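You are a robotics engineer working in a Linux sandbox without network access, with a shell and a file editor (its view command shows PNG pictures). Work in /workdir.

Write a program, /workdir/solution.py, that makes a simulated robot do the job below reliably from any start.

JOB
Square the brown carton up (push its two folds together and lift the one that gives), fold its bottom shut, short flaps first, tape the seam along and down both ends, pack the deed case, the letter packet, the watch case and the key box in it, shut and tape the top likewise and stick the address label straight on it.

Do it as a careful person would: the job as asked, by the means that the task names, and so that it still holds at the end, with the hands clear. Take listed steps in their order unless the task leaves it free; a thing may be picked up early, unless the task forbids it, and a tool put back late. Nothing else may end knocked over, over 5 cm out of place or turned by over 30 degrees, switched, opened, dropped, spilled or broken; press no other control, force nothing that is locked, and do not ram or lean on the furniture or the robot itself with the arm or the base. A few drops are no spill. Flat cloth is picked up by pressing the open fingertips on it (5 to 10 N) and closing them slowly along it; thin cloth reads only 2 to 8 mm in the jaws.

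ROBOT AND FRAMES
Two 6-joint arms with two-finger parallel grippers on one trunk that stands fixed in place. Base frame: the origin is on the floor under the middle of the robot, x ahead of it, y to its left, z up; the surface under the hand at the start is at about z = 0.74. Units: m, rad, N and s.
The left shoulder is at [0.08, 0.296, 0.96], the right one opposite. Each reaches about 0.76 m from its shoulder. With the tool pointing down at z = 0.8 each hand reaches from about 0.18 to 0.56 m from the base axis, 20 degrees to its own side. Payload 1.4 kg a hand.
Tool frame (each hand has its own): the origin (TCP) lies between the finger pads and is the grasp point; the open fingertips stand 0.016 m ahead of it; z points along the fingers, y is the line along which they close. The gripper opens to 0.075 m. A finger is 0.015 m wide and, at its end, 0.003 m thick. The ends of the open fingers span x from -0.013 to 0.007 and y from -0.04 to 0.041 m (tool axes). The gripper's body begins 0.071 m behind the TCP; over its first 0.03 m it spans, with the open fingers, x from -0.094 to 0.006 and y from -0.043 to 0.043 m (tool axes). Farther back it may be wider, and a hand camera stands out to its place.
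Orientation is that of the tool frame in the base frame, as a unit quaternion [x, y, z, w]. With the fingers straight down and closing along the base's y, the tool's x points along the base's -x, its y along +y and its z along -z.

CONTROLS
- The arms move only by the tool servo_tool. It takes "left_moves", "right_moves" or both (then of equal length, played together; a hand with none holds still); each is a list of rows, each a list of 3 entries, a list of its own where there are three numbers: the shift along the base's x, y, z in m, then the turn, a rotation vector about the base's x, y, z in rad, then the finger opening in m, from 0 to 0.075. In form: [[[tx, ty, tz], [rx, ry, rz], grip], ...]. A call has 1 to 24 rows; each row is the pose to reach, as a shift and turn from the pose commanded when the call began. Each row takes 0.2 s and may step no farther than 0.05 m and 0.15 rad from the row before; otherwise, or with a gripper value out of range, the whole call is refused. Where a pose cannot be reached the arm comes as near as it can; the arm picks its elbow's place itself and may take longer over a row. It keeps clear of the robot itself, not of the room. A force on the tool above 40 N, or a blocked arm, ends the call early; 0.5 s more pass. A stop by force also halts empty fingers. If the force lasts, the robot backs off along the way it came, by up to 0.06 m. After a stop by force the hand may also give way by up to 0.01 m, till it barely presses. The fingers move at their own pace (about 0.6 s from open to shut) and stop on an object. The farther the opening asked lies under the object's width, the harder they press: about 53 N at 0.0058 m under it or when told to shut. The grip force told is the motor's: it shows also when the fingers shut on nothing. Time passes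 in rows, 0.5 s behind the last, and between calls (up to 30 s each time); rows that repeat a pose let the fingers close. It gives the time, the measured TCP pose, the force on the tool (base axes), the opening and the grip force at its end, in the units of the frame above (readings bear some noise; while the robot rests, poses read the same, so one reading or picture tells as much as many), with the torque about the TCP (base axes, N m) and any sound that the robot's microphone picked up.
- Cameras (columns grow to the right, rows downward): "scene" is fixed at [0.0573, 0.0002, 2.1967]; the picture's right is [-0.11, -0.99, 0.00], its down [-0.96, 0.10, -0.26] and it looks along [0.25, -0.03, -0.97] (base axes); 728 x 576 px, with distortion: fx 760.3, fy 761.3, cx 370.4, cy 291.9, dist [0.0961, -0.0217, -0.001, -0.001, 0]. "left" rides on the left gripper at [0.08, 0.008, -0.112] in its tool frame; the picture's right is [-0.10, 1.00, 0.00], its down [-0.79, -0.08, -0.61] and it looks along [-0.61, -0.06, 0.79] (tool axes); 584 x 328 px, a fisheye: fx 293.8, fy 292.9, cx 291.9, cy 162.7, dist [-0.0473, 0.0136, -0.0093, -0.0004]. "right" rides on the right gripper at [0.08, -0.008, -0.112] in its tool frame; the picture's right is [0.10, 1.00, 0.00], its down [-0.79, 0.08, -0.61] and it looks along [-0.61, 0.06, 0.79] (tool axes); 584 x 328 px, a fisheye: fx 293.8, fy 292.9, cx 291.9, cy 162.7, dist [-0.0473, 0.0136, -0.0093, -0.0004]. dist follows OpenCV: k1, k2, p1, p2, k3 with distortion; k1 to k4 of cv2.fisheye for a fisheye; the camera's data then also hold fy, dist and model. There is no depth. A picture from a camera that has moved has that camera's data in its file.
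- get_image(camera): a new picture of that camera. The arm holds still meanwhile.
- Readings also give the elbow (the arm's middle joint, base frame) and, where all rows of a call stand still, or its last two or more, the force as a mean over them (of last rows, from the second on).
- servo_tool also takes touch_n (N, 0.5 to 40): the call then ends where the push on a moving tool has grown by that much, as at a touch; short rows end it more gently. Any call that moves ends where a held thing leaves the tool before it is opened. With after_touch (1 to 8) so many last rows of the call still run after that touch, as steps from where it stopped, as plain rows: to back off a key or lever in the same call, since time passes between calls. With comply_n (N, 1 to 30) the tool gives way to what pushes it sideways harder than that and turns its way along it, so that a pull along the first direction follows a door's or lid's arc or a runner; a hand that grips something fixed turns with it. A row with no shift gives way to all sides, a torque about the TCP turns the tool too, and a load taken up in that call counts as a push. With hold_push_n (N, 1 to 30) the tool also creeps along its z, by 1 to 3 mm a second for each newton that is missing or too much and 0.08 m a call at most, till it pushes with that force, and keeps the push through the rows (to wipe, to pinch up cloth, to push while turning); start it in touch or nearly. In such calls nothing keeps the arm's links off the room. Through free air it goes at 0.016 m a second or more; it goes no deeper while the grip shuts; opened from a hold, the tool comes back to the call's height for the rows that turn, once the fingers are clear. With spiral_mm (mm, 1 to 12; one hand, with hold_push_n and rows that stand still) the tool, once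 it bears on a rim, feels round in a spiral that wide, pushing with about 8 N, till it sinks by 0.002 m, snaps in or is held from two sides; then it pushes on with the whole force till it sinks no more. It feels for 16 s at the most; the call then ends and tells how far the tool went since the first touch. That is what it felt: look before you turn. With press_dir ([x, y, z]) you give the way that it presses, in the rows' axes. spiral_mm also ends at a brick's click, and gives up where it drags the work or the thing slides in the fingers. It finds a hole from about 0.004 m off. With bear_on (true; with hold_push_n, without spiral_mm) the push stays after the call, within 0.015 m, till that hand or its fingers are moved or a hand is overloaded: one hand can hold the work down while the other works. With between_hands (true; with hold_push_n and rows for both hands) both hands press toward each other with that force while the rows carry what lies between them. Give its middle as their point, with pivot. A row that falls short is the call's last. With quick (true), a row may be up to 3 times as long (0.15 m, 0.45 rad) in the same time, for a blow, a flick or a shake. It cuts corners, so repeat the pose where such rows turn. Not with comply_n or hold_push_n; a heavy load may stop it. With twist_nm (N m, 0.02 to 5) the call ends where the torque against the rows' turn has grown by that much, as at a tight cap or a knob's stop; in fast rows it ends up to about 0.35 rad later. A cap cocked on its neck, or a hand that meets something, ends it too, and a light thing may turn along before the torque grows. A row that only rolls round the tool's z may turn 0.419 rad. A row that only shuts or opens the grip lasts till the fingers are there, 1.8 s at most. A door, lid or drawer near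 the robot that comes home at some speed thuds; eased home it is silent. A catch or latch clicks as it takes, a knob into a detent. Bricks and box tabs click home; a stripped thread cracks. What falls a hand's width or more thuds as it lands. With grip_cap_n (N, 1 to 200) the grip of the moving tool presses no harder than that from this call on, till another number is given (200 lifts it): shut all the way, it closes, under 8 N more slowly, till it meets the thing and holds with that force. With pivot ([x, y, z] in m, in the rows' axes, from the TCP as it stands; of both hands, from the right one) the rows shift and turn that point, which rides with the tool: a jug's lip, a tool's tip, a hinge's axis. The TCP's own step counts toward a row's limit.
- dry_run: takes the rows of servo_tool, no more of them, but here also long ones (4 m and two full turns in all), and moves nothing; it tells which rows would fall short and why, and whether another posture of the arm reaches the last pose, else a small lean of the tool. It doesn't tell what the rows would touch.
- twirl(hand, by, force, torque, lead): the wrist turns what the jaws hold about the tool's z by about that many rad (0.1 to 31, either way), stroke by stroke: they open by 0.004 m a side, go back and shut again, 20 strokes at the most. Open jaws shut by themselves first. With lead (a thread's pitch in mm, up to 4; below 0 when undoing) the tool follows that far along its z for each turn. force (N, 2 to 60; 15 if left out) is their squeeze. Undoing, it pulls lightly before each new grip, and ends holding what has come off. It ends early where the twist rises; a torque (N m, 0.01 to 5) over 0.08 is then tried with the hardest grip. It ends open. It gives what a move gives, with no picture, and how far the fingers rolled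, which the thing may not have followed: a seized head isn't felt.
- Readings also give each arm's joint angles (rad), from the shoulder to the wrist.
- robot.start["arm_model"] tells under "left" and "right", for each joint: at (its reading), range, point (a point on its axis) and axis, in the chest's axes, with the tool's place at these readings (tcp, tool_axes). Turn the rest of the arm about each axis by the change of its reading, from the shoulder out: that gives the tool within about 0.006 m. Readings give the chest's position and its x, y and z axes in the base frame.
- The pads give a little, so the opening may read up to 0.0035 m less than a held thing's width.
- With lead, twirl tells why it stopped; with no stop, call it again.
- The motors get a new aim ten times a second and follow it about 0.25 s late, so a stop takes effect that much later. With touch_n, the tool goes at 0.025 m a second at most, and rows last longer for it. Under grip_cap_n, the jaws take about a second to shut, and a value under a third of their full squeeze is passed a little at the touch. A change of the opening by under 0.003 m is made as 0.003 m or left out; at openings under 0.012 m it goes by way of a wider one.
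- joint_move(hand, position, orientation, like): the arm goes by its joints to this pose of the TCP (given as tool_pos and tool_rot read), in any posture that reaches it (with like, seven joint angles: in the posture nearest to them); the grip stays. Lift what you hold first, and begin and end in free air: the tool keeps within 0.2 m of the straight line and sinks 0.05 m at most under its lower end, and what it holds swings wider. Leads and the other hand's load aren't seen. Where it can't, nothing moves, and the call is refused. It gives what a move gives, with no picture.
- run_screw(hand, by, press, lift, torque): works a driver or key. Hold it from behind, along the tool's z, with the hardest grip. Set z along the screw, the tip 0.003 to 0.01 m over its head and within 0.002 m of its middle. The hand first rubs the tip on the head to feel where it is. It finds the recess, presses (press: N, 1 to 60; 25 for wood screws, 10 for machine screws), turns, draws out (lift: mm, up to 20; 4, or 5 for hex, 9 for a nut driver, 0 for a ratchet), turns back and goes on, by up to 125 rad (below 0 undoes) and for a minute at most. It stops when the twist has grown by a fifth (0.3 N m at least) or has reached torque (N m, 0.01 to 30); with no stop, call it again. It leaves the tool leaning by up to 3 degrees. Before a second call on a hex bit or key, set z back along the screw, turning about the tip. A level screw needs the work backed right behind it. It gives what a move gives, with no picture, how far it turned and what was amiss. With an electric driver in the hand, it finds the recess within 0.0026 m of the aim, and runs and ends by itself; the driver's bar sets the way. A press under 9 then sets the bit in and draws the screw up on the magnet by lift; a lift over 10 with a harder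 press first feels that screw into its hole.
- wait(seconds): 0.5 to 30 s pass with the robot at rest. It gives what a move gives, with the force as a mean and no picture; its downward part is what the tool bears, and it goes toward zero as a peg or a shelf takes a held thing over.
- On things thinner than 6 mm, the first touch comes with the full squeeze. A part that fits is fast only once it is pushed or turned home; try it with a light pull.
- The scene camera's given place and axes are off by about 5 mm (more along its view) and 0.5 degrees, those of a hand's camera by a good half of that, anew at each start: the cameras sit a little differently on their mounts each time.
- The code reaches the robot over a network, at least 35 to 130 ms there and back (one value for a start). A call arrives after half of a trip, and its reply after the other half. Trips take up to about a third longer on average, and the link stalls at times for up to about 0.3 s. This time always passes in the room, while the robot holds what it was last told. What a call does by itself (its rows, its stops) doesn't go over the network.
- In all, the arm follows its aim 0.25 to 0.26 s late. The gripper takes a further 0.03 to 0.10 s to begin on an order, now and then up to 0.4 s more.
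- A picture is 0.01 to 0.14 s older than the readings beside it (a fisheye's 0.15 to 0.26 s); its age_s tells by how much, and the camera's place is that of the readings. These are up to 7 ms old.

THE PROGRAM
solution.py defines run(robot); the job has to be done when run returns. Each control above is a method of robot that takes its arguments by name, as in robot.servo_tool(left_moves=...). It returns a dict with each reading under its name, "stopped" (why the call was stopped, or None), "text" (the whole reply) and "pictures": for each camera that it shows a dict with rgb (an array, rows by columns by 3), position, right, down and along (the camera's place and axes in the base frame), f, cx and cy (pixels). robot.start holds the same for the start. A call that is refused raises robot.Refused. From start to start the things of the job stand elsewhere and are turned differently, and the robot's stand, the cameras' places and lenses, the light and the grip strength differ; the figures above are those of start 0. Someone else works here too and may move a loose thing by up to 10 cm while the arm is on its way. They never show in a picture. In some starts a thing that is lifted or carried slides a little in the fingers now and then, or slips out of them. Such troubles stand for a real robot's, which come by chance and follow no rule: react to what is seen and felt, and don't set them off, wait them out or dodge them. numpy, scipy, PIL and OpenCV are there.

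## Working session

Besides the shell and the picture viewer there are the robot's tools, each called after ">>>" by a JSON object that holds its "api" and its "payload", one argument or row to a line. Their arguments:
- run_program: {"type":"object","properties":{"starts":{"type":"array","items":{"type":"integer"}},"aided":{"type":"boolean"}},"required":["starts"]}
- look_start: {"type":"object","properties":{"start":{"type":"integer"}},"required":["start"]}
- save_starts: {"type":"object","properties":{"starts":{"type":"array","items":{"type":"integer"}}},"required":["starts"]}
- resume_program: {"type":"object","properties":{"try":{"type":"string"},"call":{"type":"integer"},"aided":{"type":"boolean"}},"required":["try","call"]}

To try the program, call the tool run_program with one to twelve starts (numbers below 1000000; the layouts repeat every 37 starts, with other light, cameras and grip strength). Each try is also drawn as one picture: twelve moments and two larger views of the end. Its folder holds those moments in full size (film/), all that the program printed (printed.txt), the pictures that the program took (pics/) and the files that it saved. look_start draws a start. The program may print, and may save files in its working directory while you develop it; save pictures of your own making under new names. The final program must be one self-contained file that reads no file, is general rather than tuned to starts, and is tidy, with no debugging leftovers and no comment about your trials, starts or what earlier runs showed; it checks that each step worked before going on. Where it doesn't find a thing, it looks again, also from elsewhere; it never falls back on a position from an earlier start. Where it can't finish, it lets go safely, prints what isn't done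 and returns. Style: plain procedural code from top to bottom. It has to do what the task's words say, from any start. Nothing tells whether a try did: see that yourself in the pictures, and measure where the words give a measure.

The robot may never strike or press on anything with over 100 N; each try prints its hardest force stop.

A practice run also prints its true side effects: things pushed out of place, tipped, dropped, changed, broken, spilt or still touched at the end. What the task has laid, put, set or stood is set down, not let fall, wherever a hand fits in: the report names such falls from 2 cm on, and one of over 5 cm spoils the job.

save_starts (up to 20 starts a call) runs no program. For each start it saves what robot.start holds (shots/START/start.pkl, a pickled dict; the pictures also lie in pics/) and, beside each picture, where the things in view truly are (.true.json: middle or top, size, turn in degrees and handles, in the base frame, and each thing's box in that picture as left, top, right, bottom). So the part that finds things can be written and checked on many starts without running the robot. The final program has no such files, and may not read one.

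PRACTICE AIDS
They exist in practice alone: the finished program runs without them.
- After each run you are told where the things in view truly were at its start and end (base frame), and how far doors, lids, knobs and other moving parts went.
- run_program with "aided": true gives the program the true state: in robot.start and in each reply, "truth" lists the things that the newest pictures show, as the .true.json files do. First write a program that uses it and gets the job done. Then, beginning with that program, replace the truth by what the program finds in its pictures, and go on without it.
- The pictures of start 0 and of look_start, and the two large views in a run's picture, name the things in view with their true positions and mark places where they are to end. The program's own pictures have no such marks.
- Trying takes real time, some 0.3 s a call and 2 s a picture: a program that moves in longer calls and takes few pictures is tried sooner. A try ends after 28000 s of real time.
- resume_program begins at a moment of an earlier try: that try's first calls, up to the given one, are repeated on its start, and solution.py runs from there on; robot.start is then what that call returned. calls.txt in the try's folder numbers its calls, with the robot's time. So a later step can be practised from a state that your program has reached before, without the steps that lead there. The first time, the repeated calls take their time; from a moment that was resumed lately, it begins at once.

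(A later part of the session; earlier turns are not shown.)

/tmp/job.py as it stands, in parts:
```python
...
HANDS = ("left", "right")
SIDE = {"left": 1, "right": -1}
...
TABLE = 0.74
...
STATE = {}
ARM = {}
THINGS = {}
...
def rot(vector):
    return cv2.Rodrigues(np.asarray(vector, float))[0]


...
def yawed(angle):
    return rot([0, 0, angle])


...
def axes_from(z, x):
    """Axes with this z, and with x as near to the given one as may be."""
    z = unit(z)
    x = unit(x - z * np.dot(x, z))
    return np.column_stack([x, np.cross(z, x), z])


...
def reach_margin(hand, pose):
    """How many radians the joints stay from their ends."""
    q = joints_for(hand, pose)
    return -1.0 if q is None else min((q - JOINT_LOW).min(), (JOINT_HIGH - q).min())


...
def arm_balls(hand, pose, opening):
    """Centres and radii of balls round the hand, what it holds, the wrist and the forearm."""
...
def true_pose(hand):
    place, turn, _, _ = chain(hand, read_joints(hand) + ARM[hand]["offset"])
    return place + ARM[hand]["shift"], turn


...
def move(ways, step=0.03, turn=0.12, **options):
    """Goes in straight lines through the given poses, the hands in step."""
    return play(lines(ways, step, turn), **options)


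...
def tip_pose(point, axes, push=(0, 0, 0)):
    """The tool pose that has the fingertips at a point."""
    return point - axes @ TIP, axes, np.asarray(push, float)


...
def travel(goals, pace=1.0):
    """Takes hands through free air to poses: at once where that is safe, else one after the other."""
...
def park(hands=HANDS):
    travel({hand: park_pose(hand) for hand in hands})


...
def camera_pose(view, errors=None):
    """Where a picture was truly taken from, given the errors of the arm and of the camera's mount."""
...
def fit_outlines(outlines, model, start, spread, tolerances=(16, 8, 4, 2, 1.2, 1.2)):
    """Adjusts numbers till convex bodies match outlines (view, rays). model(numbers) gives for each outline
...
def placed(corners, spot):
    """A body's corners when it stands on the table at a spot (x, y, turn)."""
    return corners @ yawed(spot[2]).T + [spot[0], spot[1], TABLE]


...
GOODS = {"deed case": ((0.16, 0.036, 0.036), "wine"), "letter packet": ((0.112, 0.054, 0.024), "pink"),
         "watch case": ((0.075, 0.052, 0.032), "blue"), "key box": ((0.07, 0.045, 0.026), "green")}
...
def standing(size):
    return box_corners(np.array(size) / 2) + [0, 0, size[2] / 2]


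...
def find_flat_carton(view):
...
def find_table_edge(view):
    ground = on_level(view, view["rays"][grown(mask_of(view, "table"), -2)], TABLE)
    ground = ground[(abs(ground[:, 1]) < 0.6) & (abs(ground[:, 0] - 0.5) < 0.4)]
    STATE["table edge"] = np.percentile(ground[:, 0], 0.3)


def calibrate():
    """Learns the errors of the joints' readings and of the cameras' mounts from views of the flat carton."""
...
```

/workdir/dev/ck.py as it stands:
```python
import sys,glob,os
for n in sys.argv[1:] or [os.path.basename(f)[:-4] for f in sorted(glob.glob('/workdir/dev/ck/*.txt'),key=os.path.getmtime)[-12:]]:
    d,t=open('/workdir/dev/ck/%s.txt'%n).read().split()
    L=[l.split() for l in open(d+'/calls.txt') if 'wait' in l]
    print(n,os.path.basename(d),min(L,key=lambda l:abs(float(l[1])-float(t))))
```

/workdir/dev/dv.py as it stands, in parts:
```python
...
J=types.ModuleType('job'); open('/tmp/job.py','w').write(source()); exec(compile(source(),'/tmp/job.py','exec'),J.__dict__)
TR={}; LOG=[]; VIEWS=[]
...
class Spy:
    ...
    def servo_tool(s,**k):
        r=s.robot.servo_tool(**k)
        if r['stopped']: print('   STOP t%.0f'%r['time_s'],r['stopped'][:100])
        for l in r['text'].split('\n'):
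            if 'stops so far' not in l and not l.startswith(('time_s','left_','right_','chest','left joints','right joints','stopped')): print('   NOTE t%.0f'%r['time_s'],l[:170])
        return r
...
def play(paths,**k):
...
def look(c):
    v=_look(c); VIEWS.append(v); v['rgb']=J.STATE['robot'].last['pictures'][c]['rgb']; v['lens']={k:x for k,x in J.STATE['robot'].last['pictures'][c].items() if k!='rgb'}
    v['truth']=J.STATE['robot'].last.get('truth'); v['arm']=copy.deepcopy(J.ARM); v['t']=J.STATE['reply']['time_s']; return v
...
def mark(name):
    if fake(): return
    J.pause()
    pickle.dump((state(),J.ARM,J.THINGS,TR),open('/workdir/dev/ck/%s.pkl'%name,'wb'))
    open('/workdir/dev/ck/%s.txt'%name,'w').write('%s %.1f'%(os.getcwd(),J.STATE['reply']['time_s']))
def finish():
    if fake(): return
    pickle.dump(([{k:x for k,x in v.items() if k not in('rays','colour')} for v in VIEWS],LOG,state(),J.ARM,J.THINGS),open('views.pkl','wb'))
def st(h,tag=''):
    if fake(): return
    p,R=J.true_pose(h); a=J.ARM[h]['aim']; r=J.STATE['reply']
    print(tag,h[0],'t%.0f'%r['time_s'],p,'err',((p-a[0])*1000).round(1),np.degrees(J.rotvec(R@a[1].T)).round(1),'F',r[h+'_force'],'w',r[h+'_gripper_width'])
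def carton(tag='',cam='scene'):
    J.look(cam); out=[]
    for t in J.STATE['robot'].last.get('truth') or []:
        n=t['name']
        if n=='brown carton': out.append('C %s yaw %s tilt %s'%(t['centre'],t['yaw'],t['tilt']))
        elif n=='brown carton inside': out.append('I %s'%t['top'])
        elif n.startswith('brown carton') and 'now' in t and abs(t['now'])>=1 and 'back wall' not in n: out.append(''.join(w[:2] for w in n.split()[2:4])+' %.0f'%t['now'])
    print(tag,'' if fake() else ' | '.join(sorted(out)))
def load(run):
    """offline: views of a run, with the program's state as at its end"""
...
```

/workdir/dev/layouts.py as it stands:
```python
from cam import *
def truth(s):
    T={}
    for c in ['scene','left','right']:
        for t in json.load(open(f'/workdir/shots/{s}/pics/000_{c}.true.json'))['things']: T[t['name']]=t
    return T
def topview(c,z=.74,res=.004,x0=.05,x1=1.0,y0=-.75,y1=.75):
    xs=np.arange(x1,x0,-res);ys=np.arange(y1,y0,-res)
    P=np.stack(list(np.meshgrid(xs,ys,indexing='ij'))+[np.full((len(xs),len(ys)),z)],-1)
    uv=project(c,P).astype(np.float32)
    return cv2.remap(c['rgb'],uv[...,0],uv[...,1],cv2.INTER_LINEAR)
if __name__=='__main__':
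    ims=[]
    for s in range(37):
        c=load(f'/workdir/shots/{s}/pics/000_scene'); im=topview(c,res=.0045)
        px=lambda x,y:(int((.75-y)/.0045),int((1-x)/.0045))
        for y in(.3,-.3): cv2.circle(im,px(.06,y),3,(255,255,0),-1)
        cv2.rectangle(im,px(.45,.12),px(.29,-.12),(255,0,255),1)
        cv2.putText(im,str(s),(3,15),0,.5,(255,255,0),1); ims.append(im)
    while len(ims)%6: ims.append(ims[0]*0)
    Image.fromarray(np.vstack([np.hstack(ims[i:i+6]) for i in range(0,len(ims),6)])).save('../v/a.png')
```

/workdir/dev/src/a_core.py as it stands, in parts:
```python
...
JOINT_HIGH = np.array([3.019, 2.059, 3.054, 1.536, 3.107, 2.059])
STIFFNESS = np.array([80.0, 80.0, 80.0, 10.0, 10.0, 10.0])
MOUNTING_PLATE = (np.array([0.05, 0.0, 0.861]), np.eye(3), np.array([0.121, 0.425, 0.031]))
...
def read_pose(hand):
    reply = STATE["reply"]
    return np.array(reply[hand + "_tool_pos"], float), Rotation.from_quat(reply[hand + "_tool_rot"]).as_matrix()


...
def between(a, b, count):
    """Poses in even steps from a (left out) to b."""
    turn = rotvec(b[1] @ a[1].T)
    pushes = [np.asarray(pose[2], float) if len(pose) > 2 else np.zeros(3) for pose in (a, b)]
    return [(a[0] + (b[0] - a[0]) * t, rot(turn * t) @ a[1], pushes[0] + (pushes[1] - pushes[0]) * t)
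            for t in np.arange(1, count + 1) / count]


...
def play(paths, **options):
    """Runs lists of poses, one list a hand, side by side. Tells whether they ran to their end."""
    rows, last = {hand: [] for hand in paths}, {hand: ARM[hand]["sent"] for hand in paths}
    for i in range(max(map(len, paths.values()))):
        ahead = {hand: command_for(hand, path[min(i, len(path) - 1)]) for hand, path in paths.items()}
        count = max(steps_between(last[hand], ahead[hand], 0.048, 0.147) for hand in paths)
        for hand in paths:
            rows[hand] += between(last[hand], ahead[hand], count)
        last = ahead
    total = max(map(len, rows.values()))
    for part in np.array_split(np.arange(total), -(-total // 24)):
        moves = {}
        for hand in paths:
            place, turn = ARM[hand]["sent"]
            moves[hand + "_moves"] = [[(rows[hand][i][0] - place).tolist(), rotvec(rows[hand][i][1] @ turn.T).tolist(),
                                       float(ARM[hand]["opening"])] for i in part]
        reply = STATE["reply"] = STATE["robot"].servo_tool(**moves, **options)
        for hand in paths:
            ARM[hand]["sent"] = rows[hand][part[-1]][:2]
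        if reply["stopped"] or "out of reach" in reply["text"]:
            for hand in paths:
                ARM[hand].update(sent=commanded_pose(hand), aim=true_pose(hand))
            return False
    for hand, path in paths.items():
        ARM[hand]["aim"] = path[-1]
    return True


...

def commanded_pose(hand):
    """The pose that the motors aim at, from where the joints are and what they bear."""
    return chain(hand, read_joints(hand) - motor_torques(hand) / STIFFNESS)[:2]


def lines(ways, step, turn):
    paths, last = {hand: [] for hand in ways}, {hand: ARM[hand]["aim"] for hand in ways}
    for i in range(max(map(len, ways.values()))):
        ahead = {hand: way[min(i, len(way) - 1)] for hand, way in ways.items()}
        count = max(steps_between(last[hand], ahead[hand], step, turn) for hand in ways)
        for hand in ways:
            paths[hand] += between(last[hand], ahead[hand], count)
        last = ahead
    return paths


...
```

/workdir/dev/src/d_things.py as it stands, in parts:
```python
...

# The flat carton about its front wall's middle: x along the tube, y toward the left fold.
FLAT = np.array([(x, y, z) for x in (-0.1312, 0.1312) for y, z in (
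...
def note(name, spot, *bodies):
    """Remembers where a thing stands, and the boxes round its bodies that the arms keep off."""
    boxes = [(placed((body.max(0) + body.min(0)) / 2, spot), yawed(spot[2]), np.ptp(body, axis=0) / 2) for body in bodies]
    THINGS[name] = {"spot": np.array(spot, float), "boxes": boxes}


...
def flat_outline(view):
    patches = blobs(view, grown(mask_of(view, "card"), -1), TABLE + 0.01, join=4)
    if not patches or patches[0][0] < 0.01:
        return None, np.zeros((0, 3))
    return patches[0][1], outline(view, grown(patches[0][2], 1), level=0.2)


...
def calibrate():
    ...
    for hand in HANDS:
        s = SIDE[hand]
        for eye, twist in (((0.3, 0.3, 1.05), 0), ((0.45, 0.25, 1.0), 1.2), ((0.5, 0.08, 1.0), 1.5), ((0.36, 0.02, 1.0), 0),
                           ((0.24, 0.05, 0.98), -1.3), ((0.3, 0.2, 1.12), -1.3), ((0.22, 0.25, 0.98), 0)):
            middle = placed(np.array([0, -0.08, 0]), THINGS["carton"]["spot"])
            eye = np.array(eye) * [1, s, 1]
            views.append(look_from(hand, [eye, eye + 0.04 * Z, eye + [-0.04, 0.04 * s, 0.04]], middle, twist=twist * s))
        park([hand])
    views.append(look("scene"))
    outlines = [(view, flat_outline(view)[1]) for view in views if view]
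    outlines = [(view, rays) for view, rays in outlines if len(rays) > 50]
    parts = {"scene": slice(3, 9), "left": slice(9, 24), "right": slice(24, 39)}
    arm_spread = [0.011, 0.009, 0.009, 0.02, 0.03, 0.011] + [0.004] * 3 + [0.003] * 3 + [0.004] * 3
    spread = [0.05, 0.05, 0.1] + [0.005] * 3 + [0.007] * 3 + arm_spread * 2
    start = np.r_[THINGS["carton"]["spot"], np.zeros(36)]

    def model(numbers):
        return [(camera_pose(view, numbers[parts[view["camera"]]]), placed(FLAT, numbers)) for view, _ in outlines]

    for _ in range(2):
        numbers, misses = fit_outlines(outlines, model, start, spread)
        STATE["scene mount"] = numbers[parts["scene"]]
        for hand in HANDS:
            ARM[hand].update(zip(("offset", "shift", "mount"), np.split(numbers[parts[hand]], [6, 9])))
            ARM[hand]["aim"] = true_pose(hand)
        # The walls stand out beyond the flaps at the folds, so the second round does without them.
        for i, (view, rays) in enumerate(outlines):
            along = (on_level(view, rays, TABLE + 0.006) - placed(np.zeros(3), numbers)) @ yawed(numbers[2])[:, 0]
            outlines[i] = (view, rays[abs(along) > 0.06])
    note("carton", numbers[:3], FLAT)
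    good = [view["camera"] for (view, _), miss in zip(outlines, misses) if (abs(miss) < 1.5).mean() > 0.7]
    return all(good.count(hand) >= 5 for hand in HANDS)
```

View /workdir/v/a.png

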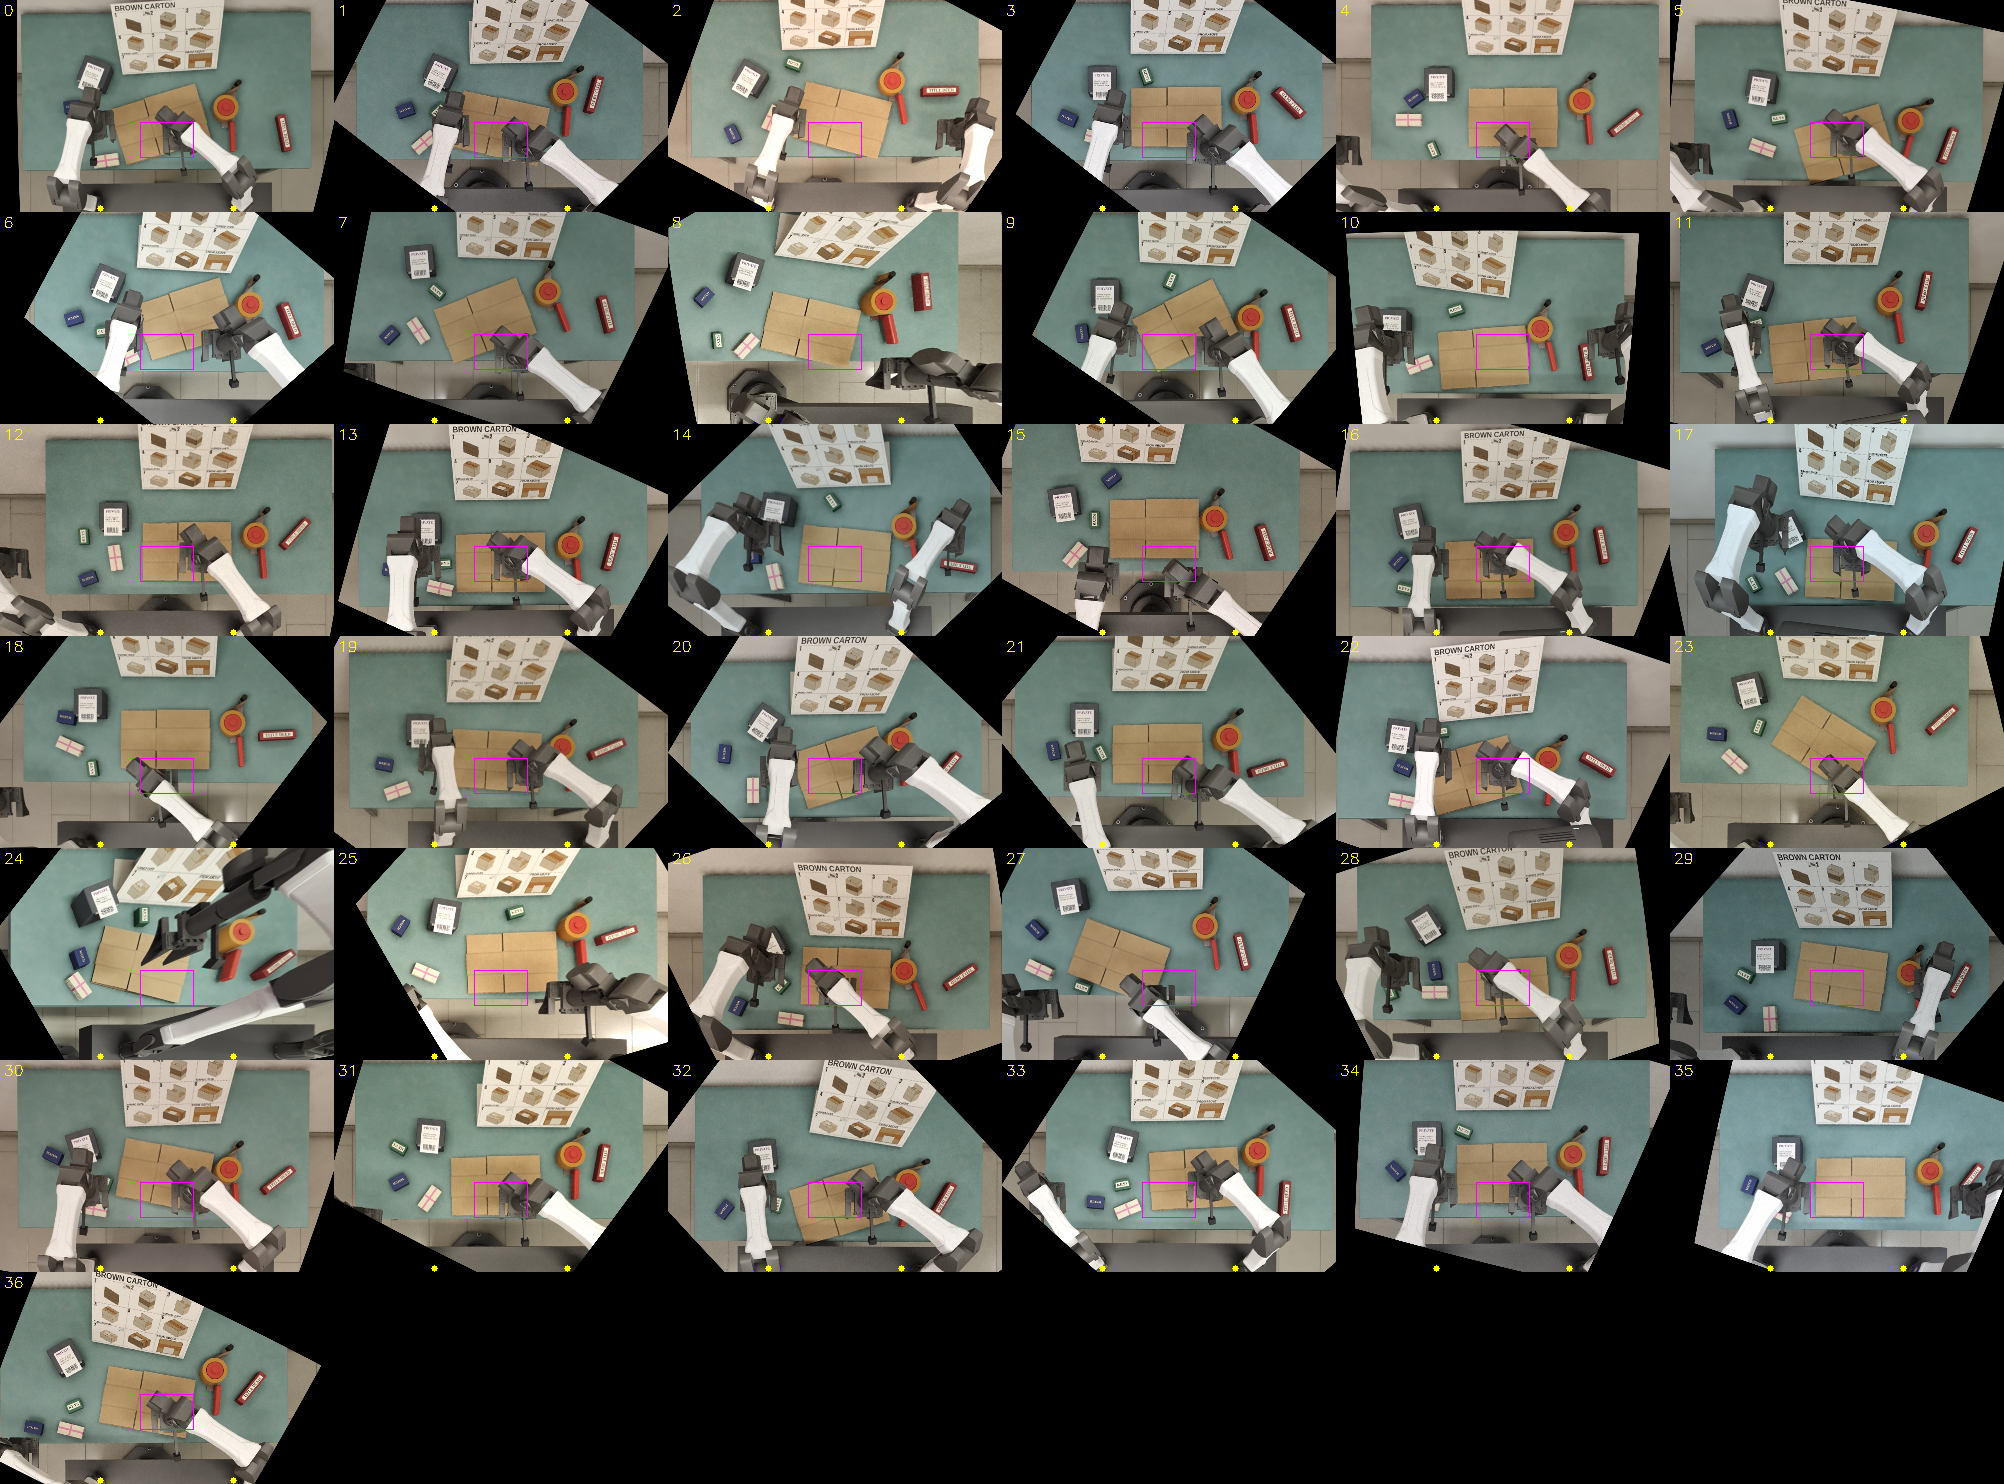

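```bash
cd /workdir; python - <<'E'
p='dev/src/d_things.py'; s=open(p).read()
a=s.index('# The flat carton about'); b=s.index('GOODS =')
s=s[:a]+'''def both_ends(points):
    return np.array([(s * x, y, z) for s in (-1, 1) for x, y, z in points])


# The flat carton about its front wall's middle: x along the tube, y toward the left fold.
# Its flaps differ in length, so each side also has a finer shape of its own.
FLAT = both_ends([(0.13, 0.118, 0.0003), (0.13, 0.118, 0.0069), (0.13, -0.04, 0.0127), (0.13, -0.277, 0.0127),
                  (0.13, -0.277, 0.0061), (0.13, -0.12, 0.0003)])
FLAT_LEFT = both_ends([(0.1306, 0.1184, 0.0003), (0.1306, 0.1184, 0.0033), (0.1264, 0.1184, 0.0069),
                       (0.1306, -0.3, 0.0003), (0.1306, -0.3, 0.0033), (0.1264, -0.3, 0.0222)])
FLAT_RIGHT = both_ends([(0.1306, -0.2772, 0.0127), (0.1306, -0.2772, 0.0095), (0.1264, -0.2772, 0.0061),
                        (0.1306, 0.2, 0.0127), (0.1306, 0.2, 0.0095), (0.1264, 0.2, -0.0114)])
'''+s[b:]
a=s.index('    views.append(look("scene"))')
s=s[:a]+'''    views.append(look("scene"))
    outlines = [(view, flat_outline(view)[1]) for view in views if view]
    outlines = [(view, rays) for view, rays in outlines if len(rays) > 50]
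    bodies = [FLAT] * len(outlines)
    parts = {"scene": slice(3, 9), "left": slice(9, 24), "right": slice(24, 39)}
    arm_spread = [0.011, 0.009, 0.009, 0.02, 0.03, 0.011] + [0.002] * 3 + [0.003] * 3 + [0.004] * 3
    spread = [0.05, 0.05, 0.1] + [0.005] * 3 + [0.007] * 3 + arm_spread * 2
    start = np.r_[THINGS["carton"]["spot"], np.zeros(36)]

    def model(numbers):
        return [(camera_pose(view, numbers[parts[view["camera"]]]), placed(body, numbers))
                for (view, _), body in zip(outlines, bodies)]

    numbers, _ = fit_outlines(outlines, model, start, spread)
    sides = []
    for view, rays in outlines:
        place, axes = camera_pose(view, numbers[parts[view["camera"]]])
        ways = rays @ axes.T
        ground = place + ways * (TABLE + 0.006 - place[2]) / np.minimum(ways[:, 2:], -1e-3)
        x, y, _ = ((ground - placed(np.zeros(3), numbers)) @ yawed(numbers[2])).T
        sides += [((view, rays[side & (abs(x) > 0.06)]), body) for side, body in ((y > -0.03, FLAT_LEFT), (y < -0.13, FLAT_RIGHT))]
    outlines, bodies = zip(*[side for side in sides if len(side[0][1]) > 5])
    numbers, misses = fit_outlines(outlines, model, start, spread)
    good = [view["camera"] for (view, _), miss in zip(outlines, misses) if (abs(miss) < 1.5).mean() > 0.7]
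    if min(good.count(hand) for hand in HANDS) < 9:
        return False
    STATE["scene mount"] = numbers[parts["scene"]]
    for hand in HANDS:
        ARM[hand].update(zip(("offset", "shift", "mount"), np.split(numbers[parts[hand]], [6, 9])))
        ARM[hand]["aim"] = true_pose(hand)
    note("carton", numbers[:3], FLAT)
    return True
'''
open(p,'w').write(s)
E
cat > dev/t3.py <<'E'
import sys; sys.path.insert(0,'/workdir/dev')
from dv import *
from dv import J
for h in J.HANDS: J.ARM[h]={'held balls':np.zeros((0,4)),'opening':.06}
X,Y,Z=np.eye(3)
def pose(h,c,a,t,camin):
    s=J.SIDE[h]; z=np.array([0,-s*np.sin(t),-np.cos(t)]); R=J.rot([0,a,0])@J.axes_from(z,Z*(1 if camin else -1))
    return J.tip_pose(c+s*.122*Y,R)
for camin in(0,1):
  for t in(40,50,60,70):
    for xc,yc in((.42,-.04),(.46,0),(.42,.08)):
        out=''
        for a in range(-75,76,15):
            z=.82 if a<=-30 else .88
            m=min(J.reach_margin(h,pose(h,np.array([xc,yc,z]),np.radians(a),np.radians(t),camin)) for h in J.HANDS)
            P=pose('left',np.array([xc,yc,z]),np.radians(a),np.radians(t),camin); cs,r=J.arm_balls('left',P,.06)
            out+='%5.2f/%2.0f '%(m,100*((cs[:,2]-r).min()-.74))
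        print(camin,t,xc,'%5.2f'%yc,out)
E
python dev/t3.py
```

```text
0 40 0.42 -0.04 -0.48/ 4  0.18/ 5  0.35/ 5  0.58/ 6  0.69/13  0.67/14  0.30/13 -0.09/12 -1.00/11 -1.00/11 -1.00/10 
0 40 0.46  0.00 -0.22/ 4  0.32/ 5  0.55/ 5  0.77/ 6  0.79/13  0.67/14  0.24/13 -0.38/12 -1.00/11 -1.00/11 -1.00/10 
0 40 0.42  0.08 -0.48/ 4  0.19/ 5  0.35/ 5  0.54/ 6  0.54/13  0.53/14  0.21/13 -0.17/12 -1.00/11 -1.00/11 -1.00/10 
0 50 0.42 -0.04 -0.41/ 4  0.13/ 5  0.39/ 5  0.59/ 6  0.60/13  0.59/13  0.33/13 -0.04/12 -0.45/11 -1.00/11 -1.00/10 
0 50 0.46  0.00 -0.21/ 4  0.29/ 5  0.56/ 5  0.72/ 6  0.73/13  0.68/13  0.33/13 -0.14/12 -1.00/11 -1.00/11 -1.00/10 
0 50 0.42  0.08 -0.34/ 4  0.17/ 5  0.41/ 5  0.41/ 6  0.42/13  0.42/13  0.20/13 -0.14/12 -0.54/11 -1.00/11 -1.00/10 
0 60 0.42 -0.04 -0.33/ 3  0.09/ 5  0.46/ 4  0.49/ 4  0.49/10  0.49/10  0.34/10 -0.00/10 -0.35/10 -0.79/11 -1.00/ 9 
0 60 0.46  0.00 -0.15/ 3  0.30/ 5  0.59/ 4  0.56/ 4  0.53/10  0.50/10  0.41/10 -0.01/10 -1.00/10 -1.00/11 -1.00/ 9 
0 60 0.42  0.08 -0.28/ 3  0.09/ 5  0.24/ 4  0.23/ 4  0.25/10  0.27/10  0.16/10 -0.15/10 -0.47/10 -1.00/11 -1.00/ 9 
0 70 0.42 -0.04 -0.28/ 3  0.07/ 3  0.27/ 2  0.29/ 2  0.30/ 8  0.32/ 7  0.29/ 8 -0.01/ 8 -0.30/ 8 -0.60/ 9 -0.91/ 6 
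0 70 0.46  0.00 -0.07/ 3  0.35/ 3  0.36/ 2  0.35/ 2  0.33/ 8  0.32/ 7  0.30/ 8  0.09/ 8 -0.34/ 8 -1.00/ 9 -1.00/ 9 
0 70 0.42  0.08 -0.26/ 3 -0.09/ 3 -0.13/ 2 -0.09/ 2 -0.03/ 8  0.04/ 7  0.05/ 8 -0.20/ 8 -0.46/ 8 -0.71/ 9 -1.03/ 6 
1 40 0.42 -0.04 -0.24/ 3  0.22/ 3  0.29/ 4  0.26/ 5  0.24/12  0.24/13  0.26/12  0.03/11 -0.30/10 -0.64/ 9 -1.00/ 9 
1 40 0.46  0.00 -0.07/ 3  0.39/ 3  0.41/ 4  0.39/ 5  0.39/12  0.39/13  0.34/12 -0.05/11 -0.56/10 -1.00/ 9 -1.00/ 9 
1 40 0.42  0.08 -0.20/ 3  0.23/ 3  0.20/ 4  0.15/ 5  0.12/12  0.11/13  0.13/12 -0.05/11 -0.36/10 -0.71/ 9 -1.00/ 9 
1 50 0.42 -0.04 -0.17/ 2  0.23/ 2  0.32/ 3  0.29/ 3  0.27/10  0.27/11  0.28/10  0.09/ 9 -0.20/ 9 -0.49/ 8 -0.76/ 6 
1 50 0.46  0.00  0.02/ 2  0.44/ 2  0.45/ 3  0.44/ 3  0.44/10  0.44/11  0.42/10  0.06/ 9 -0.32/ 9 -1.00/ 8 -1.00/ 8 
1 50 0.42  0.08 -0.15/ 2  0.21/ 2  0.23/ 3  0.17/ 3  0.13/10  0.11/11  0.12/10 -0.02/ 9 -0.29/ 9 -0.56/ 8 -0.82/ 6 
1 60 0.42 -0.04 -0.08/ 2  0.26/ 1  0.34/ 2  0.30/ 2  0.28/ 9  0.27/10  0.28/ 9  0.13/ 8 -0.13/ 8 -0.38/ 7 -0.60/ 5 
1 60 0.46  0.00  0.12/ 2  0.49/ 1  0.49/ 2  0.49/ 2  0.49/ 9  0.49/10  0.48/ 9  0.15/ 8 -0.18/ 8 -0.50/ 7 -0.82/ 5 
1 60 0.42  0.08 -0.09/ 2  0.21/ 1  0.23/ 2  0.16/ 2  0.10/ 9  0.07/10  0.06/ 9 -0.01/ 8 -0.24/ 8 -0.45/ 7 -0.66/ 5 
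1 70 0.42 -0.04  0.00/ 1  0.20/ 1  0.23/ 0  0.27/ 0  0.25/ 7  0.23/ 8  0.23/ 7  0.13/ 6 -0.09/ 6 -0.29/ 6 -0.48/ 4 
1 70 0.46  0.00  0.23/ 1  0.30/ 1  0.30/ 0  0.31/ 0  0.31/ 7  0.31/ 8  0.32/ 7  0.23/ 6 -0.06/ 6 -0.34/ 5 -0.60/ 4 
1 70 0.42  0.08 -0.02/ 1  0.14/ 1  0.19/ 0  0.10/ 0  0.02/ 7 -0.04/ 8 -0.09/ 7 -0.11/ 6 -0.21/ 6 -0.38/ 5 -0.54/ 4 
```

```bash
cd /workdir; cat >> dev/dv.py <<'E'
def from_truth(s):
    from layouts import truth
    T=truth(s); T.update(TR)
    for n,(size,_) in J.GOODS.items(): J.note(n,[*T[n]['centre'][:2],np.radians(T[n]['yaw'])],J.standing(size))
    t=T['address label']; a=np.radians(t['yaw']+90); J.note('feeder',[t['centre'][0]+.026*np.cos(a),t['centre'][1]+.026*np.sin(a),a],J.standing(J.FEEDER))
    t=T['red tape gun']; J.note('gun',[*t['centre'][:2],np.radians(t['yaw'])],J.standing([.11,.11,.06])+[.033,.007,0],J.standing([.13,.022,.045])+[-.088,-.017,0],J.standing([.07,.05,.06])+[.12,-.037,0])
X,Y,Z=np.eye(3); rad=np.radians; deg=np.degrees
E
cat > dev/src/e_carton.py <<'E'


# ---------------------------------------------------------------- squaring and turning the carton

HALF = np.array([0.051, 0.12, 0.08])
EDGE = np.array([0.007, 0.0, 0.016])


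def edge_pose(point, axes, push=(0, 0, 0)):
    """The tool pose that has the fingertips' edge on the camera's side at a point."""
    return point - axes @ EDGE, axes, np.asarray(push, float)


def inward(hand, lean, swing=0.0):
    """Tool axes that lean away from the carton's end, camera over it, and are swung about its length."""
    s = SIDE[hand]
    return rot([0, swing, 0]) @ rot([-s * lean, 0, 0]) @ axes_from(-Z, -s * Y)


def on_carton(hand, middle, axes, point, lean, swing, push):
    return edge_pose(middle + axes @ point, axes @ inward(hand, lean, swing), axes @ push)


def folds_held(spot, angle, force, gap=0.0, above=0.0):
    """Both hands at the folds, when the end walls have risen by an angle."""
    middle, axes = placed(np.zeros(3), spot), yawed(spot[2])
    lean = np.interp(angle, [0.3, 1.4], [0.08, 0.9])
    fold = np.array([0, -0.12 - 0.159 * np.cos(angle), 0.004 + 0.159 * np.sin(angle)])
    slope = min(lean, np.pi / 2 - angle)
    right = fold + 0.008 * np.array([0, np.sin(slope), -np.cos(slope)]) + [0, -gap, above]
    return {"left": on_carton("left", middle, axes, [0, 0.12 + gap, 0.001 + above], lean, 0, [0, -force, -2.0 * (above == 0)]),
            "right": on_carton("right", middle, axes, right, lean, 0, [0, force, 0])}


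def together(poses):
    return {hand: [both[hand] for both in poses] for hand in poses[0]}
E
cat > solution.py <<'E'
import sys; sys.path.insert(0,'/workdir/dev')
from dv import *
def run(robot):
    start(robot)
    try:
        J.park(); v=J.look('scene'); J.find_table_edge(v); from_truth(4)
        print(J.find_flat_carton(v),J.THINGS['carton']['spot'],J.STATE['table edge'])
        print(J.calibrate(),J.THINGS['carton']['spot'],J.STATE['scene mount'])
        mark('cal')
        spot=J.THINGS['carton']['spot']; F=lambda *a,**k:J.folds_held(spot,*a,**k)
        def show(t): st('left');st('right');carton(t)
        for h in J.HANDS: J.ARM[h]['opening']=.05
        J.travel(F(.035,0,.012,.06)); J.move(J.together([F(.035,0,.012,.01)])); 
        J.move(J.together([F(.035,0,.012),F(.035,3)]),step=.004); show('3N'); J.look('left'); J.look('right')
        mark('pinched')
        J.play(J.together([F(.035,f) for f in np.linspace(3,12,5)])); show('12N')
        J.play(J.together([F(.035,f) for f in np.linspace(12,24,5)])); show('24N')
        J.play(J.together([F(a,24) for a in np.linspace(.035,.2,6)])); show('.2')
        J.play(J.together([F(a,f) for a,f in zip(np.linspace(.2,.5,6),np.linspace(24,6,6))])); show('.5')
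        J.play(J.together([F(a,f) for a,f in zip(np.linspace(.5,np.pi/2,12),np.linspace(6,1.5,12))])); show('90');  J.look('left'); J.look('right')
        mark('up')
    finally: finish()
E
python dev/fake.py 4
```

```text
True [0.472 0.034 0.01 ] 0.28926340603403794Traceback (most recent call last):
  File "/workdir/dev/fake.py", line 34, in <module>
    sp=importlib.util.spec_from_file_location('s','/workdir/solution.py'); m=importlib.util.module_from_spec(sp); sp.loader.exec_module(m); m.run(f)
                                                                                                                                            ~~~~~^^^
  File "/workdir/solution.py", line 8, in run
    print(J.calibrate(),J.THINGS['carton']['spot'],J.STATE['scene mount'])
                                                   ~~~~~~~^^^^^^^^^^^^^^^
KeyError: 'scene mount'
```

```bash
cd /workdir; sed -i "s/,J.STATE\['scene mount'\])/)/" solution.py; python dev/fake.py 4
```

```text
True [0.472 0.034 0.01 ] 0.28926340603403794
False [0.472 0.034 0.01 ]
   WARN {('r', 'gun'): (-0.016, 1, 2)}
   WARN {('r', 'gun'): (-0.016, 2, 7)}
3N 
   WARN {('r', 'gun'): (-0.015, 0, 5)}
12N 
   WARN {('r', 'gun'): (-0.015, 0, 5)}
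24N 
   WARN {('r', 'gun'): (-0.015, 0, 6)}
.2 
.5 
   WARN {('l', 'table'): (-0.03, 11, 12), ('l', 'feeder'): (-0.021, 9, 12)}
90 
time 74.19999999999999
```

```bash
cd /workdir; python - <<'E'
p='dev/src/e_carton.py'; s=open(p).read()
a=s.index('def folds_held'); b=s.index('def together')
s=s[:a]+'''def folds_held(spot, angle, force, gap=0.0, above=0.0):
    """Both hands' shut fingers at the folds, when the end walls have risen by an angle."""
    middle, axes = placed(np.zeros(3), spot), yawed(spot[2])
    lean = np.interp(angle, [0.3, 1.4], [0.15, 0.7])
    slope = min(lean - 0.15, np.pi / 2 - angle)
    points = {"left": [0, 0.123 + gap, 0.001 + above],
              "right": [0, -0.124 - 0.159 * np.cos(angle) + 0.008 * np.sin(slope) - gap,
                        0.004 + 0.159 * np.sin(angle) - 0.008 * np.cos(slope) + above]}
    pushes = {"left": [0, -force, 0 if above else -2], "right": [0, force, 0]}
    return {hand: tip_pose(middle + axes @ points[hand], axes @ rot([-SIDE[hand] * lean, 0, 0]) @ DOWN, axes @ pushes[hand])
            for hand in HANDS}


'''+s[b:]
open(p,'w').write(s)
E
sed -i "s/\['opening'\]=.05/['opening']=0/" solution.py; python dev/fake.py 4
```

```text
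True [0.472 0.034 0.01 ] 0.28926340603403794
False [0.472 0.034 0.01 ]
   WARN {('r', 'gun'): (-0.004, 1, 2)}
   WARN {('r', 'gun'): (-0.011, 2, 7)}
3N 
   WARN {('r', 'gun'): (-0.002, 4, 5)}
12N 
   WARN {('r', 'gun'): (-0.002, 4, 5)}
24N 
   WARN {('r', 'gun'): (-0.002, 0, 6)}
.2 
.5 
   WARN {('l', 'feeder'): (-0.009, 11, 12)}
90 
time 74.39999999999998
```

>>> {"api": "run_program", "payload": {
  "starts": [4],
  "aided": true
}}

```text
start 4: the program ran to its end; ended at 92 s after 68 calls; force stops 3, the hardest at 51 N; side effects: none; picture: runs/021_start4/film.png
truly, at the start (base frame, m): brown carton middle [0.475, 0.04, 0.742], turned -90.0 degrees; deed case middle [0.449, -0.537, 0.758], turned 128.0 degrees; brown carton inside top [0.43, 0.04, 0.823], turned -90.0 degrees; letter packet middle [0.463, 0.424, 0.752], turned -90.0 degrees; watch case middle [0.558, 0.398, 0.756], turned 126.0 degrees; key box middle [0.33, 0.316, 0.753], turned 23.0 degrees; address label middle [0.59, 0.28, 0.815], turned -90.0 degrees; brown carton back bottom flap middle [0.384, -0.12, 0.751], turned to 0.0 degrees (shut 90.0, open 0.0); brown carton front bottom flap middle [0.384, 0.04, 0.742], turned to 0.0 degrees (shut 90.0, open 0.0); brown carton left bottom flap middle [0.388, 0.08, 0.748], turned to 0.0 degrees (shut 90.0, open 0.0); brown carton back wall middle [0.475, -0.12, 0.751], turned to 178.0 degrees (shut 90.0, open 0.0); brown carton left wall middle [0.475, 0.08, 0.748], turned to 2.0 degrees (shut 90.0, open 0.0); brown carton back top flap middle [0.566, -0.12, 0.751], turned to 0.0 degrees (shut 90.0, open 0.0); brown carton front top flap middle [0.566, 0.04, 0.742], turned to 0.0 degrees (shut 90.0, open 0.0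); brown carton left top flap middle [0.562, 0.08, 0.748], turned to 0.0 degrees (shut 90.0, open 0.0); red tape gun middle [0.504, -0.348, 0.769], turned 5.0 degrees
truly, at the end (base frame, m): brown carton middle [0.473, -0.006, 0.742], turned -90.0 degrees; deed case middle [0.449, -0.537, 0.758], turned 128.0 degrees; brown carton inside top [0.428, -0.006, 0.823], turned -90.0 degrees; letter packet middle [0.463, 0.424, 0.752], turned -90.0 degrees; watch case middle [0.558, 0.398, 0.756], turned 126.0 degrees; key box middle [0.33, 0.316, 0.753], turned 23.0 degrees; address label middle [0.59, 0.28, 0.815], turned -90.0 degrees; brown carton left wall middle [0.473, 0.034, 0.748], turned to 2.0 degrees (shut 90.0, open 0.0); brown carton left bottom flap middle [0.385, 0.034, 0.748], turned to 0.0 degrees (shut 90.0, open 0.0); brown carton left top flap middle [0.56, 0.034, 0.748], turned to 0.0 degrees (shut 90.0, open 0.0); brown carton front bottom flap middle [0.381, -0.006, 0.742], turned to 0.2 degrees (shut 90.0, open 0.0); brown carton front top flap middle [0.564, -0.006, 0.742], turned to 0.2 degrees (shut 90.0, open 0.0); brown carton back wall middle [0.473, -0.166, 0.751], turned to 178.0 degrees (shut 90.0, open 0.0); label feeder middle [0.616, 0.28, 0.777], turned -90.0 degrees; brown carton back bottom flap middle [0.382, -0.166, 0.751], turned to 0.1 degrees (shut 90.0, open 0.0); brown carton back top flap middle [0.564, -0.166, 0.751], turned to 0.1 degrees (shut 90.0, open 0.0)
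truly, parts that move: brown carton back bottom flap turns from 90 (shut) to 0 (open) degrees: 0 at the start, 0 to 0.1 on the way, 0.1 at the end; brown carton front bottom flap turns from 90 (shut) to 0 (open) degrees: 0 at the start, 0 to 0.3 on the way, 0.2 at the end; brown carton left bottom flap turns from 90 (shut) to 0 (open) degrees: 0 at the start, -0.1 to 0 on the way, 0 at the end; brown carton back wall turns from 90 (shut) to 0 (open) degrees: 178 at the start, 178 to 178 on the way, 178 at the end; brown carton left wall turns from 90 (shut) to 0 (open) degrees: 2 at the start, 2 to 2 on the way, 2 at the end; brown carton back top flap turns from 90 (shut) to 0 (open) degrees: 0 at the start, 0 to 0.1 on the way, 0.1 at the end; brown carton front top flap turns from 90 (shut) to 0 (open) degrees: 0 at the start, 0 to 0.2 on the way, 0.2 at the end; brown carton left top flap turns from 90 (shut) to 0 (open) degrees: 0 at the start, 0 to 0 on the way, 0 at the end
True [0.471 0.037 0.001] 0.28864444295826125
True [0.474 0.044 0.009]
   WARN {('r', 'gun'): (-0.004, 2, 7)}
 l t79 [0.467 0.171 0.755] err [-3.   1.  -1.8] [ 1.2  0.3 -0.8] F [0.0, 5.7, 3.1] w 0.0
 r t79 [ 0.473 -0.235  0.759] err [-0.2  5.9  1.6] [ 0.6 -0.1  0.7] F [2.2, -3.9, 3.3] w 0.0
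3N C [0.475, 0.042, 0.742] yaw -90.0 tilt 0 | I [0.431, 0.042, 0.824] | lewa 2
 l t82 [0.466 0.164 0.756] err [-3.9 -5.8 -0.4] [ 2.4 -0.1 -2.9] F [2.4, 20.7, 4.9] w 0.0
 r t82 [ 0.473 -0.231  0.759] err [-0.1 10.4  1.9] [-1.2 -0.5  2.2] F [3.1, -18.4, 4.8] w 0.0
12N C [0.474, 0.042, 0.742] yaw -90.0 tilt 0 | I [0.43, 0.042, 0.823] | lewa 2 | riwa 2
   STOP t84 stopped in row 5 (left hand): the force on the tool passed its limit at 44 N (the readings are from 
 l t84 [0.456 0.171 0.757] err [0. 0. 0.] [0. 0. 0.] F [-1.1, -0.7, -0.1] w 0.0
 r t84 [ 0.467 -0.237  0.758] err [0. 0. 0.] [0. 0. 0.] F [0.7, 1.7, 0.2] w 0.0
24N C [0.466, 0.042, 0.742] yaw -89.0 tilt 0 | I [0.421, 0.041, 0.824] | lewa 2 | riwa 2
   STOP t85 stopped in row 5 (left hand): the force on the tool passed its limit at 51 N (the readings are from 
 l t85 [0.443 0.171 0.758] err [0. 0. 0.] [0. 0. 0.] F [-1.0, 2.2, 0.8] w 0.0
 r t85 [ 0.473 -0.235  0.76 ] err [0. 0. 0.] [0. 0. 0.] F [0.5, -2.8, -0.4] w 0.0
.2 C [0.461, 0.042, 0.742] yaw -87.0 tilt 0 | I [0.416, 0.04, 0.823] | lewa 2 | riwa 2
   STOP t87 stopped in row 6 (left hand): the force on the tool passed its limit at 40 N (the readings are from 
 l t87 [0.438 0.17  0.758] err [0. 0. 0.] [0. 0. 0.] F [-0.6, -0.9, 0.3] w 0.0
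 r t87 [ 0.473 -0.238  0.78 ] err [0. 0. 0.] [0. 0. 0.] F [0.1, -0.1, 0.6] w 0.0
.5 C [0.461, 0.037, 0.742] yaw -87.0 tilt 0 | I [0.416, 0.035, 0.823] | lewa 2 | riwa 2
   WARN {('l', 'feeder'): (-0.011, 11, 12)}
 l t90 [0.468 0.154 0.753] err [ -2.2 -23.7  -0.7] [-5.5  0.7  1. ] F [-1.4, -0.5, 2.0] w 0.0
 r t90 [ 0.472 -0.073  0.911] err [-0.3 17.3  4.2] [ 4.7  0.8 -0.8] F [-0.5, -0.4, 0.7] w 0.0
90 C [0.473, -0.006, 0.742] yaw -90.0 tilt 0 | I [0.428, -0.006, 0.823] | lewa 2
```

```bash
cd /workdir; cat > dev/t4.py <<'E'
import sys,pickle,glob; sys.path.insert(0,'/workdir/dev')
from dv import *
L=pickle.load(open(glob.glob('/workdir/runs/%s*'%sys.argv[1])[0]+'/views.pkl','rb'))[1]
for h,qc,qm,t in L[int(sys.argv[2]):]: print(h[0],'d',((qm-qc)*1000).round(0),'t',t.round(2),'K',(t/(qm-qc)).round(0))
E
python dev/t4.py 021 -16
```

```text
r d [-2. -2.  5. -4. -7.  2.] t [-0.08 -0.01  0.36  0.4   0.    0.1 ] K [ 35.   2.  68. -90.  -0.  53.]
r d [ 3. -6. 12. -7. -3. -1.] t [ 0.24  0.3  -0.27 -0.44 -0.09 -0.06] K [ 96. -47. -22.  64.  31.  45.]
r d [ 1.  0.  5. -7.  3. -1.] t [-0.03  0.2  -0.16 -0.19  0.06 -0.  ] K [ -23. 1561.  -31.   28.   20.    1.]
r d [-4.  3. -6.  6.  1.  0.] t [ 0.48  0.01  0.19  0.09 -0.1  -0.02] K [-130.    2.  -32.   16. -137. -127.]
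r d [-2. -2.  0.  5. -3.  8.] t [ 0.12  0.11  0.06 -0.02 -0.08  0.05] K [-76. -51. 227.  -4.  26.   6.]
r d [-3. -0. -5.  4. -4. -2.] t [ 0.03 -0.22 -0.21  0.03 -0.    0.  ] K [-8.000e+00  1.981e+15  4.100e+01  7.000e+00  1.000e+00 -0.000e+00]
l d [ 2. -4.  4. -1.  4.  3.] t [ 0.13 -0.33  0.03  0.23 -0.06 -0.02] K [  60.   76.    7. -175.  -15.   -7.]
r d [ 5. -3.  5. -4.  1.  4.] t [ 0.01  0.48  0.94  0.71  0.01 -0.01] K [   1. -187.  209. -164.   23.   -2.]
l d [ 4. -3. -2.  0.  4.  4.] t [ 0.05  0.17  0.37  0.27  0.01 -0.04] K [  12.  -64. -207.  704.    3.  -11.]
r d [  3.   4. -10.   3.  -1.   4.] t [ 0.35 -0.13  0.24  0.32 -0.14  0.03] K [113. -35. -25. 127.  96.   7.]
l d [ -8.  -5.  -0.  32.  63. -19.] t [-2.33 -0.98 -0.1   0.45  0.82 -0.22] K [277. 184. 226.  14.  13.  12.]
r d [ -6.  -2.  -0.   7.  43. -14.] t [-1.76 -1.64 -1.21 -0.26  0.62 -0.13] K [  314.   761. 13324.   -39.    14.     9.]
l d [-29.   1.  -3.  96. 242. -67.] t [-9.   -1.34  0.21  0.96  3.4  -0.68] K [ 314. -914.  -78.   10.   14.   10.]
r d [-29.  -1.  -1.  24. 238. -53.] t [-8.01 -2.11 -1.23 -0.04  3.08 -0.55] K [ 280. 1410.  971.   -1.   13.   10.]
l d [ 17.   3.  29. -76. -98.  66.] t [ 0.42 -0.52  0.12  0.31 -0.31  0.08] K [  24. -149.    4.   -4.    3.    1.]
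r d [  6.  -3.  32. -65. -57.  54.] t [-0.06 -0.28 -0.04  0.1  -0.06  0.01] K [-11.  91.  -1.  -2.   1.   0.]
```

```bash
cd /workdir; grep -rhoa "the commanded pose[^']\{0,200\}" runs/*/printed.txt | sort | uniq -c | sort -rn | head; grep -h "stopped\|STOP" runs/021*/calls.txt | head -3; tail -5 runs/021*/calls.txt | cut -c1-200; python dev/ck.py
```

```text
     10 the commanded pose now lies on the row
      2 the commanded pose is now the me
      1 the commanded pose is now the measured one
      1 the commanded pose is now the mea
64 90.5 s servo_tool
65 90.6 s get_image
66 90.7 s get_image
67 90.8 s get_image
68 91.9 s wait
gunup 019_start35 ['32', '38.9', 's', 'wait']
cal 021_start4 ['48', '72.4', 's', 'wait']
pinched 021_start4 ['55', '80.4', 's', 'wait']
up 021_start4 ['68', '91.9', 's', 'wait']
```

```bash
cd /workdir; python - <<'E'
p='dev/src/a_core.py'; s=open(p).read()
s=s.replace('[80.0, 80.0, 80.0, 10.0, 10.0, 10.0]','[290.0, 290.0, 290.0, 12.0, 13.5, 10.0]')
a=s.index('        for hand in paths:\n            ARM[hand]["sent"] = rows'); b=s.index('    for hand, path in paths.items():\n        ARM[hand]["aim"] = path[-1]')
s=s[:a]+'''        if reply["stopped"]:
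            for hand in paths:
                way = [ARM[hand]["sent"]] + [rows[hand][i] for i in part]
                ARM[hand].update(sent=pose_at_stop(hand, way), aim=true_pose(hand))
            return False
        for hand in paths:
            ARM[hand]["sent"] = rows[hand][part[-1]][:2]
'''+s[b:]
a=s.index('def commanded_pose'); b=s.index('def lines')
s=s[:a]+'''def pose_at_stop(hand, way):
    """The pose that stays commanded when a call has ended early."""
    if "row's line" not in STATE["reply"]["stopped"]:
        return read_pose(hand)
    poses = [pose[:2] for a, b in zip(way, way[1:]) for pose in between(a, b, 20)]
    return min(poses, key=lambda pose: np.linalg.norm(pose[0] - read_pose(hand)[0]))


'''+s[b:]
open(p,'w').write(s)
p='dev/dv.py'; s=open(p).read()
s=s.replace("r['stopped'][:100]","r['stopped'][:STOPLEN[0]]").replace("TR={};","STOPLEN=[110]; TR={};")
open(p,'w').write(s)
E
cat > solution.py <<'E'
import sys; sys.path.insert(0,'/workdir/dev')
from dv import *
def run(robot):
    start(robot,'cal'); STOPLEN[0]=400
    try:
        spot=J.THINGS['carton']['spot']; F=lambda *a,**k:J.folds_held(spot,*a,**k)
        def show(t): st('left');st('right');carton(t)
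        for h in J.HANDS: J.ARM[h]['opening']=0
        J.travel(F(.035,0,.012,.06)); J.move(J.together([F(.035,0,.012,.01)])); 
        J.move(J.together([F(.035,0,.012),F(.035,3)]),step=.004); show('3N')
        J.play(J.together([F(.035,f) for f in np.linspace(3,24,7)])); show('24N')
        J.play(J.together([F(a,24) for a in np.linspace(.035,.2,6)])); show('.2')
        J.play(J.together([F(a,f) for a,f in zip(np.linspace(.2,.5,6),np.linspace(24,6,6))])); show('.5')
        J.play(J.together([F(a,f) for a,f in zip(np.linspace(.5,np.pi/2,12),np.linspace(6,1.5,12))])); show('90');  J.look('left'); J.look('right')
        mark('up')
    finally: finish()
E
```

```text
(no output)
```

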